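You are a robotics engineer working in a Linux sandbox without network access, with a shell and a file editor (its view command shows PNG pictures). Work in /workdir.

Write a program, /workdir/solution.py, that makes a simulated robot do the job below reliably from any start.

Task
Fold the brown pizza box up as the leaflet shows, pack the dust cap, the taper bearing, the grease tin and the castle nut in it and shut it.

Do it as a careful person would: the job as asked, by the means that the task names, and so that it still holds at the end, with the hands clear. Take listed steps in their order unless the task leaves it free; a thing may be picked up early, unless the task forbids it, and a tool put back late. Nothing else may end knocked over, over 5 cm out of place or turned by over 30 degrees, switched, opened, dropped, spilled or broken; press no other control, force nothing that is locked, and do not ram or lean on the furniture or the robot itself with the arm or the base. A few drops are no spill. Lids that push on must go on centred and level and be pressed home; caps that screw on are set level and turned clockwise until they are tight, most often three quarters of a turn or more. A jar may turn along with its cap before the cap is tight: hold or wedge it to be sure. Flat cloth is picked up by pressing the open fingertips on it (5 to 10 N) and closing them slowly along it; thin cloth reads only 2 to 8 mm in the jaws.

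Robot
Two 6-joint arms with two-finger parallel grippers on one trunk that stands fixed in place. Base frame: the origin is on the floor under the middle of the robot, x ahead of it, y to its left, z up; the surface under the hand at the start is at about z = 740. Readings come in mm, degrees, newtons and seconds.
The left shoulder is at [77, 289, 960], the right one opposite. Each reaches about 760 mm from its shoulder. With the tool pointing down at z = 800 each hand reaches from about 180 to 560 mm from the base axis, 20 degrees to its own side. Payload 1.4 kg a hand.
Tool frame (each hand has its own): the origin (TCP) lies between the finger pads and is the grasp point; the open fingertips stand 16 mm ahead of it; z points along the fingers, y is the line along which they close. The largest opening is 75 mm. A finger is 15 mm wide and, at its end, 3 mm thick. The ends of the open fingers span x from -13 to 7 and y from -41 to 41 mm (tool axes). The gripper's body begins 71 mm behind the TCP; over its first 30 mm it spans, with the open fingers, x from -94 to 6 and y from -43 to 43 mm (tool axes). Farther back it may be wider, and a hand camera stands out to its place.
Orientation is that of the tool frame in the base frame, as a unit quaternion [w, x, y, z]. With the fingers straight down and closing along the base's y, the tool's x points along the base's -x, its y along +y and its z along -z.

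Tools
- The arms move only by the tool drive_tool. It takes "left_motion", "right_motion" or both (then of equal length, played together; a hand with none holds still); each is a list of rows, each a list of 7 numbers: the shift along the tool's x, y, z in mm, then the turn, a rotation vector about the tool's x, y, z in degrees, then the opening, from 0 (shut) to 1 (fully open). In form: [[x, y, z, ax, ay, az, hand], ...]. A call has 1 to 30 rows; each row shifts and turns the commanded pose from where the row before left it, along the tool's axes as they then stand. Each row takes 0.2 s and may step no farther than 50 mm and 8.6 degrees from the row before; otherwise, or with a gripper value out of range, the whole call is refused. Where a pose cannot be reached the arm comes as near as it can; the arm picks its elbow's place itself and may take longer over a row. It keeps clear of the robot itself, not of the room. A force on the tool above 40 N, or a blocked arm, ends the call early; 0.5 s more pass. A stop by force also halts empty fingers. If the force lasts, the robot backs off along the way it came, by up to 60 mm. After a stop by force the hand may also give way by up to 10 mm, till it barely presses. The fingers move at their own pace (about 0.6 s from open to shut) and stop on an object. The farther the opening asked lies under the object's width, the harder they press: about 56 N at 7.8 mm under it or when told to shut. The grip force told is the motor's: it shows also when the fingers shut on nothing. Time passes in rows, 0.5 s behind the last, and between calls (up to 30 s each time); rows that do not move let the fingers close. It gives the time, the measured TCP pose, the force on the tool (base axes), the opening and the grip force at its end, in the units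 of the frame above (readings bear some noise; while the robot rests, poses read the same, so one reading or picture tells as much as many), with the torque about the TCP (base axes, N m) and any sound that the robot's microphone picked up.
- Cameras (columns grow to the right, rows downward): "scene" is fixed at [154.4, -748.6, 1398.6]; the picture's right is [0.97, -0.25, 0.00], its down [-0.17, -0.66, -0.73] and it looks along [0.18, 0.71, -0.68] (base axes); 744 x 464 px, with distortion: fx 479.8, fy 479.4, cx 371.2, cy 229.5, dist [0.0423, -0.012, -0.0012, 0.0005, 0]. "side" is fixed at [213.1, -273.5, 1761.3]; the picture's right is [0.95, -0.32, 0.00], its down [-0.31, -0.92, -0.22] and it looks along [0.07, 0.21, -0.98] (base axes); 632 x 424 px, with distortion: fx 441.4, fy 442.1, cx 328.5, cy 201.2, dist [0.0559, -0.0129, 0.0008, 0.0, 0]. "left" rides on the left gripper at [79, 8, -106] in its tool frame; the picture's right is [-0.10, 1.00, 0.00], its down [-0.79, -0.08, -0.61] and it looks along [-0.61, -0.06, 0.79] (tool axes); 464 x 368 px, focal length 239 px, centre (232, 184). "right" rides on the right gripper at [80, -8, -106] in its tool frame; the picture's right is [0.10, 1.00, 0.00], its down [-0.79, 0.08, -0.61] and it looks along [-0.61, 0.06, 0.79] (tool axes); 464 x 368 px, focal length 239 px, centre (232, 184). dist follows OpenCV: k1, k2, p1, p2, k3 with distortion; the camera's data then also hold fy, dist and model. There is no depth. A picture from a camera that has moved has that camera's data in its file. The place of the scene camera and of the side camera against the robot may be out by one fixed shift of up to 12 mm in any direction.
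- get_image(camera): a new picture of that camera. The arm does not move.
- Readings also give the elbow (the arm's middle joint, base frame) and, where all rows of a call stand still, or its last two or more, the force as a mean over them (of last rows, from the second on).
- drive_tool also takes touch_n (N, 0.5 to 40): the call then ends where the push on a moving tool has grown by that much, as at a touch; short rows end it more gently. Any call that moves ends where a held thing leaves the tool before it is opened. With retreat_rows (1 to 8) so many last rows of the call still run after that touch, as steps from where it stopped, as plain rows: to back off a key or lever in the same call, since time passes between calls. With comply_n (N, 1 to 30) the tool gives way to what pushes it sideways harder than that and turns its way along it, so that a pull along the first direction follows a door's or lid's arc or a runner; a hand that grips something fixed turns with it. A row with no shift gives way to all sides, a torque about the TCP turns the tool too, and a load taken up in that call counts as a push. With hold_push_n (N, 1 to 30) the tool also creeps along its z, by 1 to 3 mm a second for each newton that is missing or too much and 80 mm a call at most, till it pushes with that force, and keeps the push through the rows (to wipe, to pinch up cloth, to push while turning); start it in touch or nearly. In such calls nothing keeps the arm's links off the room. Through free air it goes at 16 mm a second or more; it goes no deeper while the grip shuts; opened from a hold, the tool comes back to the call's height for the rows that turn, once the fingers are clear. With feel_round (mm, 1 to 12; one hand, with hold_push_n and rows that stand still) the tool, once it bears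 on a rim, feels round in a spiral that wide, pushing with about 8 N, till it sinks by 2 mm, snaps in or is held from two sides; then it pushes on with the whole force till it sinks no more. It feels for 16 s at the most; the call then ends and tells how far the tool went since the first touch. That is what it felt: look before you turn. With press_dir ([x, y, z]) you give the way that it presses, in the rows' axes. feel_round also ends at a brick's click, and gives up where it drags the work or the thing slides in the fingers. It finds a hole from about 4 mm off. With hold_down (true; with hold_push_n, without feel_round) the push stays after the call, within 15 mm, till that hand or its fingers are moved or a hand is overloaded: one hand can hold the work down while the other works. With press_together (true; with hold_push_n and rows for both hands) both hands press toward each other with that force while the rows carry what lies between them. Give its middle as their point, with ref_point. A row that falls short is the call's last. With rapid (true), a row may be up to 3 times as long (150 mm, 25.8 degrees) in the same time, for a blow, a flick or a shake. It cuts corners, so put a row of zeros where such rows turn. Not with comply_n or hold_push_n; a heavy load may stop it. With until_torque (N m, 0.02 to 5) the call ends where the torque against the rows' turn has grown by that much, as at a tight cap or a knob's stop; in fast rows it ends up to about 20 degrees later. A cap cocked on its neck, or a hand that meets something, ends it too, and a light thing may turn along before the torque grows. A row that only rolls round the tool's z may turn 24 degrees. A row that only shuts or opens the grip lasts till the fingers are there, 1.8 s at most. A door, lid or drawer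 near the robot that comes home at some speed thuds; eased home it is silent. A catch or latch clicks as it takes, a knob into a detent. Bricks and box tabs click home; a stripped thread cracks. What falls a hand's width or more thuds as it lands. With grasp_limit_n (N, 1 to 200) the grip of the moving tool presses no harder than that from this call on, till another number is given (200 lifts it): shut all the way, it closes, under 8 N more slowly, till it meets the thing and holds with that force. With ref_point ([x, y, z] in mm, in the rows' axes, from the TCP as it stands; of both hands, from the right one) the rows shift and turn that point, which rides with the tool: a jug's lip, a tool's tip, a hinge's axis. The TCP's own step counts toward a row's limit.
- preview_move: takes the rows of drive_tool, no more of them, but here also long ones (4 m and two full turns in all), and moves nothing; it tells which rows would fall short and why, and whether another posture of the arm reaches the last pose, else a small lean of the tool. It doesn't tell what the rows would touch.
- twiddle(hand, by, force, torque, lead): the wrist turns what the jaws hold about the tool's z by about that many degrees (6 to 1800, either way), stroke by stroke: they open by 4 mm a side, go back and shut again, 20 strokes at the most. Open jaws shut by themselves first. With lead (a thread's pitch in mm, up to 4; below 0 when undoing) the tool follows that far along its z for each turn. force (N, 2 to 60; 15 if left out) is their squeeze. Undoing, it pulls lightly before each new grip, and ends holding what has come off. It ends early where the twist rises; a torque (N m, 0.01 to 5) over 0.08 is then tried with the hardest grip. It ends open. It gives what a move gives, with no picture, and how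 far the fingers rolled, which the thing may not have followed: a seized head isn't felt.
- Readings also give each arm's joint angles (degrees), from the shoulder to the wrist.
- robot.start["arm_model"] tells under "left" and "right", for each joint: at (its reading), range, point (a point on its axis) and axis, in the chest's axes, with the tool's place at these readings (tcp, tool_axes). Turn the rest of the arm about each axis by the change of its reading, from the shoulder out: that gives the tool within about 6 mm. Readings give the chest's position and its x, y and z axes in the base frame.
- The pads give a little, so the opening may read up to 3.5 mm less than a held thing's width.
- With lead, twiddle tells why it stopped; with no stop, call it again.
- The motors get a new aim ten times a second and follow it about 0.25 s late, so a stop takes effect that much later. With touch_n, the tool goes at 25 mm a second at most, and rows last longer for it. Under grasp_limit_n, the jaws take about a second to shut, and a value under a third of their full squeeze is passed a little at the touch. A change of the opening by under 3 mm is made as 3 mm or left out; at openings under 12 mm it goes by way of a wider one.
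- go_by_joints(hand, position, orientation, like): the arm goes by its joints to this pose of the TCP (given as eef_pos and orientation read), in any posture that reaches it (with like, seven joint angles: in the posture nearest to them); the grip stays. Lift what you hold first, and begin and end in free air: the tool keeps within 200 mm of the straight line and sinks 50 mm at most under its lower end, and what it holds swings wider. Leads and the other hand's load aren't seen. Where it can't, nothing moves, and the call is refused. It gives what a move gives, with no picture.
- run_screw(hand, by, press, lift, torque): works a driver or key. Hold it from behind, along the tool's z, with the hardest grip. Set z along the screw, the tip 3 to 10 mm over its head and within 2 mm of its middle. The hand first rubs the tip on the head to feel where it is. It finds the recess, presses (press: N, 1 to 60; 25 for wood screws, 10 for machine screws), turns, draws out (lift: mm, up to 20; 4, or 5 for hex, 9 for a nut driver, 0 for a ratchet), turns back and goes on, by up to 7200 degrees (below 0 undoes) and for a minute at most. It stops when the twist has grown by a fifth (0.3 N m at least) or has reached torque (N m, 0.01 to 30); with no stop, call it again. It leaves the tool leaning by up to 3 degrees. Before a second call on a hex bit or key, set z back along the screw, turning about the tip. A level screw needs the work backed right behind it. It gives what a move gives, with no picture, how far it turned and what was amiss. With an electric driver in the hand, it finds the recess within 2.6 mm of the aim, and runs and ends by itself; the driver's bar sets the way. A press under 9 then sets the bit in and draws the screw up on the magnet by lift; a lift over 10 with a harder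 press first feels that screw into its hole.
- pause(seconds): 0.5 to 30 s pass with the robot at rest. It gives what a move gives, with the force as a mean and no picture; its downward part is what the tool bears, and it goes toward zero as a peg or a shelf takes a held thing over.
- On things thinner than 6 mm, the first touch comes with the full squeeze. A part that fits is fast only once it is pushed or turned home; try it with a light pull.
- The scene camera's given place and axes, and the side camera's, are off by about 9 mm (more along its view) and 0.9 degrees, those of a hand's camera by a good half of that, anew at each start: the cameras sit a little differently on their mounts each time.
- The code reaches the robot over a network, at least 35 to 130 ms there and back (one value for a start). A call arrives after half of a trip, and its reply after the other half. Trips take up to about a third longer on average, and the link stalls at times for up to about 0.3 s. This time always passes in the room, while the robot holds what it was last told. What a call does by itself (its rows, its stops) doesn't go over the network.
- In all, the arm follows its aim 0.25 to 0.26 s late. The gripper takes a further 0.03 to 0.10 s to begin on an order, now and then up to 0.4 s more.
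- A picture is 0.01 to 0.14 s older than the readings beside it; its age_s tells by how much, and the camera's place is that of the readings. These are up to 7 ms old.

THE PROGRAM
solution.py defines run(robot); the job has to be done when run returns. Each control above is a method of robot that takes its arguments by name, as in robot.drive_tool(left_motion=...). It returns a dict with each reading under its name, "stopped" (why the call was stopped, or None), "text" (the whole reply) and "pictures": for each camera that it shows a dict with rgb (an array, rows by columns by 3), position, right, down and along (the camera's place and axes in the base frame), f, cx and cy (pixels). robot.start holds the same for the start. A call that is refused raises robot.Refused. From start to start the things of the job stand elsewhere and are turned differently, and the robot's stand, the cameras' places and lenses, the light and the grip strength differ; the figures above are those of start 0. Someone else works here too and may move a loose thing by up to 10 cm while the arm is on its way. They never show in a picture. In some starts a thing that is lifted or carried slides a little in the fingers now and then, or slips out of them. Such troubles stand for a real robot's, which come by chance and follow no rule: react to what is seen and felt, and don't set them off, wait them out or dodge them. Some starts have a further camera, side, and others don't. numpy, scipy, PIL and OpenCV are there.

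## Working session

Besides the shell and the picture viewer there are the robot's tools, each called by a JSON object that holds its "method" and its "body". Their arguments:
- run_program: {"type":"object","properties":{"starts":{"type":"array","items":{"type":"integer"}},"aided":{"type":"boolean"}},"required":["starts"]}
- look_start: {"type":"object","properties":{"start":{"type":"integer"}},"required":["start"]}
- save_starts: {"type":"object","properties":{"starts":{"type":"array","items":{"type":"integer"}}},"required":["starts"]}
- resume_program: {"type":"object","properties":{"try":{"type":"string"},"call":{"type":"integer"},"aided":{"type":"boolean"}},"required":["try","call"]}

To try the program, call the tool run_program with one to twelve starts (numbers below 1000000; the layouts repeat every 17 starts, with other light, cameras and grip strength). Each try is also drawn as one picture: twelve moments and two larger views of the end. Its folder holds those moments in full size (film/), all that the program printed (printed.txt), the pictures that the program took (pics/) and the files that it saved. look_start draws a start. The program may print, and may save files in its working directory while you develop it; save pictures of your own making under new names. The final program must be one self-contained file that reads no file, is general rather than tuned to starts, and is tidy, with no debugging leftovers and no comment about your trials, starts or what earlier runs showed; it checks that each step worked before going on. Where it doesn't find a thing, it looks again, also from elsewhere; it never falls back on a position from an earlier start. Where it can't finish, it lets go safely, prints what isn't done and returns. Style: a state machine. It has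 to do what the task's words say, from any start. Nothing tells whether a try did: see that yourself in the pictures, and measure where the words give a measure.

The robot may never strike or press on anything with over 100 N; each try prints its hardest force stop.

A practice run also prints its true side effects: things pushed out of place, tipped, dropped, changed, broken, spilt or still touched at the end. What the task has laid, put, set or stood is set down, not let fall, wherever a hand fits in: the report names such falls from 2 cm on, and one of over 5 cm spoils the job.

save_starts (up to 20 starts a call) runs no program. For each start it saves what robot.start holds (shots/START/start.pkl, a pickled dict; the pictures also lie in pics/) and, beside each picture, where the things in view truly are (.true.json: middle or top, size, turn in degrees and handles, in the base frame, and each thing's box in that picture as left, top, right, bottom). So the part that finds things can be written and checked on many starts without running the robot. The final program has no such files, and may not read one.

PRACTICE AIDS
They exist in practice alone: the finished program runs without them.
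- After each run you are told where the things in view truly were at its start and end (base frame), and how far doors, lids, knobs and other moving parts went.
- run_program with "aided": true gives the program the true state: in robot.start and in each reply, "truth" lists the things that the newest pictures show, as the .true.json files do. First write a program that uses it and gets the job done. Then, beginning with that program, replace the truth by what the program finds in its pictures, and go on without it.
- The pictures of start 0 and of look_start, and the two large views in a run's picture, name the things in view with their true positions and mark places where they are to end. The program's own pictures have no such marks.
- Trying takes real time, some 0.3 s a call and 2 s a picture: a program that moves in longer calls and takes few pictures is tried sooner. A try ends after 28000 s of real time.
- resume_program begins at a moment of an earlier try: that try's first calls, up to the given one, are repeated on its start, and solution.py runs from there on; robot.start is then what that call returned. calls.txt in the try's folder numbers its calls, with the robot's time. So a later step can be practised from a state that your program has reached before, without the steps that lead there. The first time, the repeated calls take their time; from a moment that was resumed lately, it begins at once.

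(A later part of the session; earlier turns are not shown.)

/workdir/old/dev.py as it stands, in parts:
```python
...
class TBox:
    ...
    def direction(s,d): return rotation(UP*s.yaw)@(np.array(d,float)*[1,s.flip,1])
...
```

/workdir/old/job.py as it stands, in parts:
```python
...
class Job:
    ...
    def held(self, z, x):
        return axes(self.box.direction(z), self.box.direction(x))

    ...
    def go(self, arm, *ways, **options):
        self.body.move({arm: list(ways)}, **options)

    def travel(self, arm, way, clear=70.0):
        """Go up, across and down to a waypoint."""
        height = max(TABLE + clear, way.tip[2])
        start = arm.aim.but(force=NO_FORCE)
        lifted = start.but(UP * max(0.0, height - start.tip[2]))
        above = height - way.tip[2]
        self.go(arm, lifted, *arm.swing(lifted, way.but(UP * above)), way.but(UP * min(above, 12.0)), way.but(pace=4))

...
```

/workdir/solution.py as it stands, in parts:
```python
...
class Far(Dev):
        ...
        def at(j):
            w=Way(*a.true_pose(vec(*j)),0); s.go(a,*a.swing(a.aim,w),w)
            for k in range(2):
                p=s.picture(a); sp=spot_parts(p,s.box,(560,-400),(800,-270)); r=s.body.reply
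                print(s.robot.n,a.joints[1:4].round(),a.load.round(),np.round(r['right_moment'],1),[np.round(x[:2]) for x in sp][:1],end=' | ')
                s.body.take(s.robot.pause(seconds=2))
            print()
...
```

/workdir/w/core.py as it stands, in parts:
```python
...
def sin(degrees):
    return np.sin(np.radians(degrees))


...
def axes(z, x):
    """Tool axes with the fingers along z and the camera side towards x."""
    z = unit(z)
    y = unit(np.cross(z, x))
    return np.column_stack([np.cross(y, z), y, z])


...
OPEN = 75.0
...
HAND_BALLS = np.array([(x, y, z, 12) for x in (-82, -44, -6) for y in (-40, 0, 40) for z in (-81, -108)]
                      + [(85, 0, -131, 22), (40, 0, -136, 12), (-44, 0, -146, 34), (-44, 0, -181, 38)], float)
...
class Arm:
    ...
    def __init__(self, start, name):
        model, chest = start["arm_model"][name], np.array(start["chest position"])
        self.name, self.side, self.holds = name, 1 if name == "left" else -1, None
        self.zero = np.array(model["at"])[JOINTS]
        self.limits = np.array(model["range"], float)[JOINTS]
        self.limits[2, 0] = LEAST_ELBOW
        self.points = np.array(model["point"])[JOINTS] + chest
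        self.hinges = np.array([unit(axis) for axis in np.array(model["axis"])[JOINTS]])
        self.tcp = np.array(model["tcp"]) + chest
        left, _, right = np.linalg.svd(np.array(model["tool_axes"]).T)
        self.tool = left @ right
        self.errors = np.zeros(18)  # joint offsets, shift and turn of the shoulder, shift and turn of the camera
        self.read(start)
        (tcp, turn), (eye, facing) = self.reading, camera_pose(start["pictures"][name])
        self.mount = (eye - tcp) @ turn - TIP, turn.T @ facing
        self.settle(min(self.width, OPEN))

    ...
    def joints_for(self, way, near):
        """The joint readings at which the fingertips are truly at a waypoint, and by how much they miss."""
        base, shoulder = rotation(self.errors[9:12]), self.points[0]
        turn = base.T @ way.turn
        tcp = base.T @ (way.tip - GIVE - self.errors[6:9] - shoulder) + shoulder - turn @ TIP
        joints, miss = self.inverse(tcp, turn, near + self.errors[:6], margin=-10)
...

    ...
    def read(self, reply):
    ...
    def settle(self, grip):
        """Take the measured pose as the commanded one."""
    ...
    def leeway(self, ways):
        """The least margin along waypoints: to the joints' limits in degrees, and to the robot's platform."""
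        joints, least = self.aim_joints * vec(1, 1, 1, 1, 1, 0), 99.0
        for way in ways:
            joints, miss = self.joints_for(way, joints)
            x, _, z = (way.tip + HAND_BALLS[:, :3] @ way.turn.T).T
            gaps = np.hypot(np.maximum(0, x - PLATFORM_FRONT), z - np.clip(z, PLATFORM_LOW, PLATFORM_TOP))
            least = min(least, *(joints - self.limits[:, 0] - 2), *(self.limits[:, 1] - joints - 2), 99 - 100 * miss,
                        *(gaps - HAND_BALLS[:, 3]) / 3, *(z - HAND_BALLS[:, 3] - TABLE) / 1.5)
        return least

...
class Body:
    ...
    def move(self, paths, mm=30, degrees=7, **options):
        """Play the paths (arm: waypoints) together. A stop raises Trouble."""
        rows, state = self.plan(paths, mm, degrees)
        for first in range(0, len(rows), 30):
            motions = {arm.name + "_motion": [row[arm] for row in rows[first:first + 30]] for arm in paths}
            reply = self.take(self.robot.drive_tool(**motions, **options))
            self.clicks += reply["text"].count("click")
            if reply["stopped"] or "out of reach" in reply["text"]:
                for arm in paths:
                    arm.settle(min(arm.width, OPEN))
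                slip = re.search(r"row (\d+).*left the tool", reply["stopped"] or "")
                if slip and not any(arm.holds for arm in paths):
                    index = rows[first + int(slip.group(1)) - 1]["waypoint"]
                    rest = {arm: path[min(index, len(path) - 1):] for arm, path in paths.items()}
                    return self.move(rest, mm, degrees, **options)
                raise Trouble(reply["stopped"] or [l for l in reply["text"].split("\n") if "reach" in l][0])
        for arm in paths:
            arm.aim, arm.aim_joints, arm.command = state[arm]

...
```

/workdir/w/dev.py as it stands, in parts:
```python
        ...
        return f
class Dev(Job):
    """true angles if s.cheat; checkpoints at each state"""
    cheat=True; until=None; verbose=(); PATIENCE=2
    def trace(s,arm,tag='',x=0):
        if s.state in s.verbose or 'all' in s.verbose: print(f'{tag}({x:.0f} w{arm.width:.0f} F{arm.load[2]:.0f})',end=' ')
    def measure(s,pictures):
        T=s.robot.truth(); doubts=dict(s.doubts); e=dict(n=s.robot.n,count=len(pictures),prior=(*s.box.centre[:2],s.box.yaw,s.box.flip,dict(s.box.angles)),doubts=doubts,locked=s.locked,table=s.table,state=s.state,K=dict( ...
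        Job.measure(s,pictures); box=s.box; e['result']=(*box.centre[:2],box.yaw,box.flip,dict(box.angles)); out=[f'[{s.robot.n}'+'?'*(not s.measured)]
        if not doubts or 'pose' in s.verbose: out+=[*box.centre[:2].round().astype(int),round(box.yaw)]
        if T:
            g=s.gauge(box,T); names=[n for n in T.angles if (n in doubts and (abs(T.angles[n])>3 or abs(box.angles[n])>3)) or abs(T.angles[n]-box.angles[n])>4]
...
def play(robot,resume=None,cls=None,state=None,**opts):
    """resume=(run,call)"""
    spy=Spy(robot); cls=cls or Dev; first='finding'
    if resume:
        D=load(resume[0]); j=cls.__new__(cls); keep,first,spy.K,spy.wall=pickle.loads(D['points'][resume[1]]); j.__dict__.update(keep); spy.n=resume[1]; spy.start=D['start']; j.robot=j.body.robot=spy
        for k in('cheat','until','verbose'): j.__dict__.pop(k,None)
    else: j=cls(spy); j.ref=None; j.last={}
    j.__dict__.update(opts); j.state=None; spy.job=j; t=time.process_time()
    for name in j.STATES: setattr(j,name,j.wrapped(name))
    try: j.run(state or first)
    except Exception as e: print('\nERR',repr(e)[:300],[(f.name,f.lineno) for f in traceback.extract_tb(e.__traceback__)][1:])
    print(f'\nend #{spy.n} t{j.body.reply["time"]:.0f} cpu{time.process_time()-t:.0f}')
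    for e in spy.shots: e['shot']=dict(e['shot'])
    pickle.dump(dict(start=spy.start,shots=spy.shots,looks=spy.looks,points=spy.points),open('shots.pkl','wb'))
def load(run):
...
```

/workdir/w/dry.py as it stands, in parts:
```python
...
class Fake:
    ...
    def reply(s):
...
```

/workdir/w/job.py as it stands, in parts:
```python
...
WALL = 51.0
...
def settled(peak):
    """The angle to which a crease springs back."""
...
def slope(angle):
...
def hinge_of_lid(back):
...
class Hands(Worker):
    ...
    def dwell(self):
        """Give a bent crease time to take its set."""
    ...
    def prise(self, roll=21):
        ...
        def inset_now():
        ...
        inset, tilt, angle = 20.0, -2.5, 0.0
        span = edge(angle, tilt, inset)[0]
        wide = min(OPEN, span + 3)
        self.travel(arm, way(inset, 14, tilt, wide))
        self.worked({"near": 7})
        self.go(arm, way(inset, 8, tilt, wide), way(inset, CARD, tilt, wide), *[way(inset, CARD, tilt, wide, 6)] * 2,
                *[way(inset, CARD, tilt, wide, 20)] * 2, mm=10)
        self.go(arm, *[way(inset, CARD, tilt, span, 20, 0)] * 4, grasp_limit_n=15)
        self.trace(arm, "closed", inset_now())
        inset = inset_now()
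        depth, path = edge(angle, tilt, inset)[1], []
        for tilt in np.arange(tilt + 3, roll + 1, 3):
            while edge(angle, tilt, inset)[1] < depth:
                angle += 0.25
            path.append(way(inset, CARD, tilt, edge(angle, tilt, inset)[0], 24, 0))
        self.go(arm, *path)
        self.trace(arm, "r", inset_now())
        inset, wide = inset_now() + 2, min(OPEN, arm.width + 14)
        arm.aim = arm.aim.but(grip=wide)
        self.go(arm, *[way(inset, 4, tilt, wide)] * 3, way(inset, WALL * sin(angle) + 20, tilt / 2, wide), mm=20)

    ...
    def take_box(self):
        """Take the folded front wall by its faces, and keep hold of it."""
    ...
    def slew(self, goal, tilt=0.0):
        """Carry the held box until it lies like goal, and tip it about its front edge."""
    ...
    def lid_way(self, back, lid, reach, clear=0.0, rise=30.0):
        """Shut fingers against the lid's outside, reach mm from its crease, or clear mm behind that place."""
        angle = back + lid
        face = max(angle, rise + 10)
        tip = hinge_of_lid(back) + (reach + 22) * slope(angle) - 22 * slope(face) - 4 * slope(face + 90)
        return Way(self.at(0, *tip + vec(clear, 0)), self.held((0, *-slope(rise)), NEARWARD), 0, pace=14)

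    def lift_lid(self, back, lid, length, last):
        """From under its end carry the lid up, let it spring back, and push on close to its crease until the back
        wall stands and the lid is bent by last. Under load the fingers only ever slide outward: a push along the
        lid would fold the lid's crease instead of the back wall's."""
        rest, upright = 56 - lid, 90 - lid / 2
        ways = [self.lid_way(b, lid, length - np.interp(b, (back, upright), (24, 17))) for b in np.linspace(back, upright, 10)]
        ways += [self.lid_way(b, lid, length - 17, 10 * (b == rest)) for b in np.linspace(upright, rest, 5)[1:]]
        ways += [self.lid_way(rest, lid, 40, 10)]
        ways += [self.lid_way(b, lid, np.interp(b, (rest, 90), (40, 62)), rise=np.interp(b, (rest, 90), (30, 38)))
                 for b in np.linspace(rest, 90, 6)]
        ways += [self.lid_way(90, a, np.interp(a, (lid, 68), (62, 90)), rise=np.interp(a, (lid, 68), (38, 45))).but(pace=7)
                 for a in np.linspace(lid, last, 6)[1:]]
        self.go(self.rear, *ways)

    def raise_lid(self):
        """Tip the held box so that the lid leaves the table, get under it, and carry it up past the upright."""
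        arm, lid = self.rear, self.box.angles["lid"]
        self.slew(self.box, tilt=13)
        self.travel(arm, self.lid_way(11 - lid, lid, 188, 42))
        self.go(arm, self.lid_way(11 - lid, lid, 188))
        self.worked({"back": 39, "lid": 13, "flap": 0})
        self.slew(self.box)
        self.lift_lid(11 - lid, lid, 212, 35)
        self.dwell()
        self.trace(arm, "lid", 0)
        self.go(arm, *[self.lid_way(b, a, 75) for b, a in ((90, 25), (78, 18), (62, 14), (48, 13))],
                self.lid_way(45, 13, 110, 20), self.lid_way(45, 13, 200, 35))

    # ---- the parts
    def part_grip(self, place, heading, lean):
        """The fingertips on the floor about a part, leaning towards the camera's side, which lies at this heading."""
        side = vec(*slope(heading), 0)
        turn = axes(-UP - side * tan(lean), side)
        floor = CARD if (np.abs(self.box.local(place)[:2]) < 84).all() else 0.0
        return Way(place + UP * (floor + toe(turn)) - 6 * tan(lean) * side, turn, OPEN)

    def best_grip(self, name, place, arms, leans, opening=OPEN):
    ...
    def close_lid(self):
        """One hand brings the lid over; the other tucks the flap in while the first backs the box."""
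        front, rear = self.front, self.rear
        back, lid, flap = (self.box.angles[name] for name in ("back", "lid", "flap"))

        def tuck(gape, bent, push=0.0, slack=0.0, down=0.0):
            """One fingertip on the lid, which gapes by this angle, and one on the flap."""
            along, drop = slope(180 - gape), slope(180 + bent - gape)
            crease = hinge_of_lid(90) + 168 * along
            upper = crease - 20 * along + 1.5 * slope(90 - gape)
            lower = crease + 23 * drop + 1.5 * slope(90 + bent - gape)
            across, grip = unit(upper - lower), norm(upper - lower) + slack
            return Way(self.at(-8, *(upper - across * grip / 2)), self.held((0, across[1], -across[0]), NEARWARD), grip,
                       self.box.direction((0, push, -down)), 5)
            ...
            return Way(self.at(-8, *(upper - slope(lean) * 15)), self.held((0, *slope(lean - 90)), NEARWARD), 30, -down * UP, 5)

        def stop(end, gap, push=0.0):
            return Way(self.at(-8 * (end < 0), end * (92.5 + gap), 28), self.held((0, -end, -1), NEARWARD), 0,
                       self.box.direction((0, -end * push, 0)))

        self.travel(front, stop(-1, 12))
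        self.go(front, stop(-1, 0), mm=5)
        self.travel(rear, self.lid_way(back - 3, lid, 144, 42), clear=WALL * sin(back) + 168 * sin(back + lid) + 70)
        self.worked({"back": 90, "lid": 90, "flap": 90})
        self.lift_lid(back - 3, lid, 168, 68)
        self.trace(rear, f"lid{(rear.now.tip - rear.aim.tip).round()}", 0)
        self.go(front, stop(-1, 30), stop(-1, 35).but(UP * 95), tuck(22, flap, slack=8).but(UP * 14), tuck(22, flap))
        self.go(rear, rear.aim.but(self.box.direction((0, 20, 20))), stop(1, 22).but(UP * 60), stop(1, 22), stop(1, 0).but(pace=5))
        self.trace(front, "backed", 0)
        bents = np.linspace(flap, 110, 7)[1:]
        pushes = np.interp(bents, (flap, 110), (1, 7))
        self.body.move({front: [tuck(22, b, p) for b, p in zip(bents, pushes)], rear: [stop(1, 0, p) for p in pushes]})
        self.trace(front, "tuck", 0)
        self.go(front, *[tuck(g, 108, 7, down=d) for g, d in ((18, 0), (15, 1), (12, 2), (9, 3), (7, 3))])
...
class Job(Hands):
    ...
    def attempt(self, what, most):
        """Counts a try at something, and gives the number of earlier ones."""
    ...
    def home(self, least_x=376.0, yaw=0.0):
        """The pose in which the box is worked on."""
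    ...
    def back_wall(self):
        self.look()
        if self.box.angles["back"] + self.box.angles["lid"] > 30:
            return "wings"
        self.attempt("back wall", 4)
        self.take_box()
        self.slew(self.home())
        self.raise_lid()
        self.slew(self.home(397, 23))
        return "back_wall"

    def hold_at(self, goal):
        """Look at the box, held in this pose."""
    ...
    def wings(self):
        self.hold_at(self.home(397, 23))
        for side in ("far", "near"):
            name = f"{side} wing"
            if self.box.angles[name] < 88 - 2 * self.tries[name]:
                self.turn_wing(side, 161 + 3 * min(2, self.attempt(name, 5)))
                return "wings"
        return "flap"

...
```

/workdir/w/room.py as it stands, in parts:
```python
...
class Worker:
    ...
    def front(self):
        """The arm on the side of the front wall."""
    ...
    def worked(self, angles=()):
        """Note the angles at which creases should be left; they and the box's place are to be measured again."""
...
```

```bash
cd /workdir; cat > /tmp/a.py <<'E'
import sys; sys.path.insert(0,'/workdir/w')
from dev import *
D=load('071_start7'); keep,first,K,wall=pickle.loads(D['points'][481]); j=Dev.__new__(Dev); j.__dict__.update(keep)
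arm=j.rear; print(j.box.centre,j.box.yaw,{k:round(v) for k,v in j.box.angles.items()})
def parts(ways):
    q=arm.aim_joints*vec(1,1,1,1,1,0); jl=pl=99
    for w in ways:
        q,miss=arm.joints_for(w,q); x,_,z=(w.tip+HAND_BALLS[:,:3]@w.turn.T).T
        g=np.hypot(np.maximum(0,x-PLATFORM_FRONT),z-np.clip(z,PLATFORM_LOW,PLATFORM_TOP))-HAND_BALLS[:,3]
        jl=min(jl,*(q-arm.limits[:,0]),*(arm.limits[:,1]-q),99-100*miss); pl=min(pl,g.min())
    return round(jl),round(pl)
def wing(s,hold,lead=0,peak=161):
    back,lid=j.box.angles['back'],j.box.angles['lid']
    def way(a):
        up,inward=vec(0,*slope(back+lid)),vec(0,*slope(back+lid+90))
        point,crease,along=j.at(79.5*s,*hinge_of_lid(back)),j.box.direction(up),j.box.direction(vec(s,0,0)*cos(a)+inward*sin(a))
        shift,radius,lean,facing=hold
        return Way(point+shift*crease+radius*along,axes(-crease*cos(lean)-along*sin(lean),facing*(along*cos(lean)-crease*sin(lean))),0)
    W=[way(a) for a in np.linspace(lead,peak,9)]
    return parts([W[0].but(-44*W[0].turn[:,2])]+W)
H=[(129,31,16,-1),(130,32,8,-1),(127,30,26,-1),(126,30,32,1)]
print([wing(-1,h) for h in H])
for tot in(45,53):
  for x in(397,420):
    for yaw in(0,8,15,23,30):
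        j.box=Box(x,-59,yaw,1,{'back':37,'lid':tot-37}); print(tot,x,yaw,'near',[wing(-1,h) for h in H[:3]],'far',[wing(1,h) for h in H])
E
python3 /tmp/a.py
```

```text
[396.3 -59.9 740. ] 23.284191392786198 {'front': 90, 'top': 90, 'inner': 90, 'back': 36, 'lid': 8, 'flap': -5, 'near': 90, 'near front ear': 90, 'near back ear': 87, 'near wing': 1, 'far': 90, 'far front ear': 90, 'far back ear': 87, 'far wing': 92}
[(2, -1), (1, 9), (6, -12), (-18522, 9)]
45 397 0 near [(-14136, 9), (-62356, 22), (-7961, -4)] far [(-19635, 99), (-9907, 99), (-27662, 99), (-21306, 99)]
45 397 8 near [(-2751, 2), (-8687, 12), (-7, -12)] far [(-2816, 99), (-1920, 99), (-16805, 99), (-18813, 99)]
45 397 15 near [(-2, 2), (0, 12), (-4, -12)] far [(5, 99), (-3, 99), (-3277, 90), (-12775, 99)]
45 397 23 near [(3, 2), (2, 12), (7, -12)] far [(18, 74), (12, 81), (3, 66), (-55441, 86)]
45 397 30 near [(12, 2), (8, 12), (19, -12)] far [(16, 55), (16, 61), (17, 48), (-51233, 75)]
45 420 0 near [(-13969, 29), (-61627, 40), (-8354, 14)] far [(-24686, 99), (-17336, 99), (-31681, 99), (-24683, 99)]
45 420 8 near [(-4140, 2), (-9225, 13), (-5, -12)] far [(-10685, 99), (-2181, 99), (-21694, 99), (-17672, 99)]
45 420 15 near [(-1, 2), (-5, 12), (-4, -12)] far [(1, 99), (-4, 99), (-10209, 99), (-13010, 99)]
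45 420 23 near [(2, 2), (2, 12), (5, -12)] far [(16, 94), (10, 99), (-1, 84), (-56290, 99)]
45 420 30 near [(11, 2), (7, 12), (17, -12)] far [(19, 73), (20, 78), (14, 66), (-52364, 87)]
53 397 0 near [(-9142, 26), (-58866, 40), (-3939, 9)] far [(-20376, 99), (-11435, 99), (-27998, 99), (-22407, 99)]
53 397 8 near [(-5, 23), (-3497, 35), (3, 7)] far [(-6159, 99), (-554, 99), (-17838, 99), (-20274, 99)]
53 397 15 near [(8, 23), (9, 35), (7, 7)] far [(3, 99), (1, 99), (-6239, 99), (-59093, 99)]
53 397 23 near [(14, 23), (13, 35), (17, 7)] far [(18, 90), (14, 98), (1, 81), (-55494, 99)]
53 397 30 near [(22, 23), (19, 35), (28, 7)] far [(27, 73), (27, 82), (14, 64), (-51237, 91)]
53 420 0 near [(-9862, 40), (-57846, 54), (-5275, 25)] far [(-25421, 99), (-18575, 99), (-32047, 99), (-25484, 99)]
53 420 8 near [(-696, 23), (-4881, 36), (3, 7)] far [(-12868, 99), (-964, 99), (-22739, 99), (-19818, 99)]
53 420 15 near [(9, 23), (2, 35), (7, 7)] far [(-3, 99), (-1, 99), (-12107, 99), (-59547, 99)]
53 420 23 near [(14, 23), (14, 35), (16, 7)] far [(15, 99), (12, 99), (-4, 99), (-56147, 99)]
53 420 30 near [(21, 23), (19, 35), (26, 7)] far [(26, 90), (24, 98), (11, 83), (-52226, 99)]
```

```bash
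cd /workdir; python3 - <<'E'
p='w/job.py'; t=open(p).read()
a=t.index('    def raise_lid('); b=t.index('    # ---- the parts')
t=t[:a]+'''    def get_under_lid(self, length):
        """Bring the fingers under the lid's end; a lid that lies flat is lifted by tipping the held box meanwhile.
        Gives the angles of back wall and lid at which they then are."""
        back, lid = self.box.angles["back"] - 3, self.box.angles["lid"]
        flat = back + lid < 11 and self.front.holds
        if flat:
            back = 11 - lid
            self.slew(self.box, tilt=13)
        self.travel(self.rear, self.lid_way(back, lid, length - 24, 42), clear=WALL * sin(back) + length * sin(back + lid) + 70)
        self.go(self.rear, self.lid_way(back, lid, length - 24))
        if flat:
            self.slew(self.box)
        return back, lid

    def raise_lid(self, last):
        """With the box held. The lid's crease is bent too, so that the lid stays high enough for work on its wings."""
        back, lid = self.get_under_lid(212)
        rest = settled(last - 5)
        self.worked({"back": 39, "lid": rest, "flap": 0})
        self.lift_lid(back, lid, 212, last)
        self.dwell()
        self.trace(self.rear, "lid", 0)
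        self.go(self.rear, *[self.lid_way(b, rest + a, 80) for b, a in ((90, 15), (78, 7), (62, 2), (46, 0))],
                self.lid_way(42, rest, 110, 20), self.lid_way(42, rest, 200, 40))

'''+t[b:]
a=t.index('        self.travel(rear, self.lid_way(back - 3, lid, 144'); b=t.index('        self.trace(rear, f"lid{')
t=t[:a]+'''        back, lid = self.get_under_lid(168)
        self.worked({"back": 90, "lid": 90, "flap": 90})
        self.lift_lid(back, lid, 168, 70)
'''+t[b:]
t=t.replace('''        back, lid, flap = (self.box.angles[name] for name in ("back", "lid", "flap"))

        def tuck''','''        flap = self.box.angles["flap"]

        def tuck''')
t=t.replace('''        if self.box.angles["back"] + self.box.angles["lid"] > 30:
            return "wings"
        self.attempt("back wall", 4)
        self.take_box()
        self.slew(self.home())
        self.raise_lid()
        self.slew(self.home(397, 23))''','''        if self.box.angles["back"] + self.box.angles["lid"] > 50:
            return "wings"
        self.take_box()
        self.slew(self.home())
        self.raise_lid(48 + 6 * self.attempt("back wall", 4))
        self.slew(self.home(397, 28))''').replace('self.hold_at(self.home(397, 23))','self.hold_at(self.home(397, 28))')
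t=t.replace('rest, upright = 56 - lid, 90 - lid / 2','rest, upright = max(56 - lid, 42), 90 - lid / 2')
t=t.replace('''self.trace(arm, "closed", inset_now())''','''self.trace(arm, f"closed{arm.squeeze:.0f}", inset_now())''').replace('''self.trace(arm, "r", inset_now())''','''self.trace(arm, f"rolled{arm.squeeze:.0f}", inset_now())''')
open(p,'w').write(t)
p='w/core.py'; t=open(p).read()
t=t.replace('''*(gaps - HAND_BALLS[:, 3]) / 3,''','''*(gaps - HAND_BALLS[:, 3] - self.berth) / 2,''')
t=t.replace('''        self.errors = np.zeros(18)''','''        self.berth = 8.0  # mm to be kept from the platform
        self.errors = np.zeros(18)''')
t=t.replace('''                for arm in paths:
                    arm.settle(min(arm.width, OPEN))
''','''                for arm in paths:
                    arm.settle(min(arm.width, OPEN))
                    arm.berth += 6 * ("robot's body" in reply["text"] and arm.berth < 25)
''')
open(p,'w').write(t)
p='w/dev.py'; t=open(p).read()
t=t.replace("if s.state in s.verbose or 'all' in s.verbose:","if s.state in s.verbose or 'all' in s.verbose or any(tag.startswith(v) for v in s.verbose):")
t=t.replace("    j.__dict__.update(opts);","    for a in j.body.arms: a.__dict__.setdefault('berth',8.0)\n    j.__dict__.update(opts);")
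t=t.replace("class Dev(Job):","import builtins,job as _job\n_job.print=lambda x: builtins.print('\\n!'+re.sub(r' \\(the readings.*|; the commanded.*|the force on the tool passed its limit','',x)[:170],end=' ')\nclass Dev(Job):").replace("PATIENCE=2","PATIENCE=4")
open(p,'w').write(t)
E
cat > solution.py <<'E'
import sys; sys.path.insert(0,'/workdir/w')
from dev import *
def run(robot): play(robot,verbose=('closed','rolled','pressed'))
E
export OMP_NUM_THREADS=1 OPENBLAS_NUM_THREADS=1; python3 w/dry.py 7 3 10 0 & python3 w/dry.py 9 2 8 4; wait
```

```text
9 t 1183 calls 442 pics 89 cpu 28 {'heave gap': -2, 'rock gap': -2} ['dust cap', 'taper bearing', 'castle nut']
7 t 1194 calls 454 pics 90 cpu 29 {'heave gap': -2, 'rock gap': -2} ['dust cap', 'taper bearing', 'grease tin', 'castle nut']

!back_wall: the left hand finds no free way to [400. 314. 774.] ['back_wall', 'raise_lid', 'get_under_lid', 'travel', 'route', 'expect']
3 t 804 calls 316 pics 54 cpu 25 {'rock gap': 0} ['dust cap', 'taper bearing', 'grease tin', 'castle nut']
2 t 1174 calls 442 pics 89 cpu 27 {'heave gap': -2, 'rock gap': -3} ['dust cap', 'taper bearing', 'castle nut']
10 t 1179 calls 444 pics 89 cpu 28 {'heave gap': -2, 'rock gap': -2} ['taper bearing', 'grease tin', 'castle nut']
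8 t 1194 calls 442 pics 89 cpu 29 {'heave gap': -2, 'rock gap': -2} ['dust cap', 'taper bearing', 'castle nut']
0 t 1180 calls 441 pics 89 cpu 27 {'heave gap': -2, 'rock gap': -2} ['taper bearing', 'grease tin', 'castle nut']
4 t 1204 calls 456 pics 90 cpu 28 {'heave gap': -2, 'rock gap': -2} ['dust cap', 'taper bearing', 'grease tin', 'castle nut']
```

```bash
cd /workdir; sed -i 's/self.held((0, \*-slope(rise)), NEARWARD), 0, pace=14)/self.held((0.27, *-slope(rise)), NEARWARD), 0, pace=14)/' w/job.py; export OMP_NUM_THREADS=1 OPENBLAS_NUM_THREADS=1; python3 w/dry.py 3 11 & python3 w/dry.py 1 2; wait
```

```text
1 t 1177 calls 441 pics 89 cpu 26 {'heave gap': -2, 'rock gap': -2} ['dust cap', 'taper bearing', 'castle nut']
3 t 1208 calls 456 pics 90 cpu 32 {'rock gap': 0} ['dust cap', 'taper bearing', 'grease tin', 'castle nut']
2 t 1174 calls 442 pics 89 cpu 23 {'heave gap': -2, 'rock gap': -3} ['dust cap', 'taper bearing', 'castle nut']
11 t 1194 calls 455 pics 90 cpu 24 {'heave gap': -2, 'rock gap': -3} ['dust cap', 'taper bearing', 'grease tin', 'castle nut']
```

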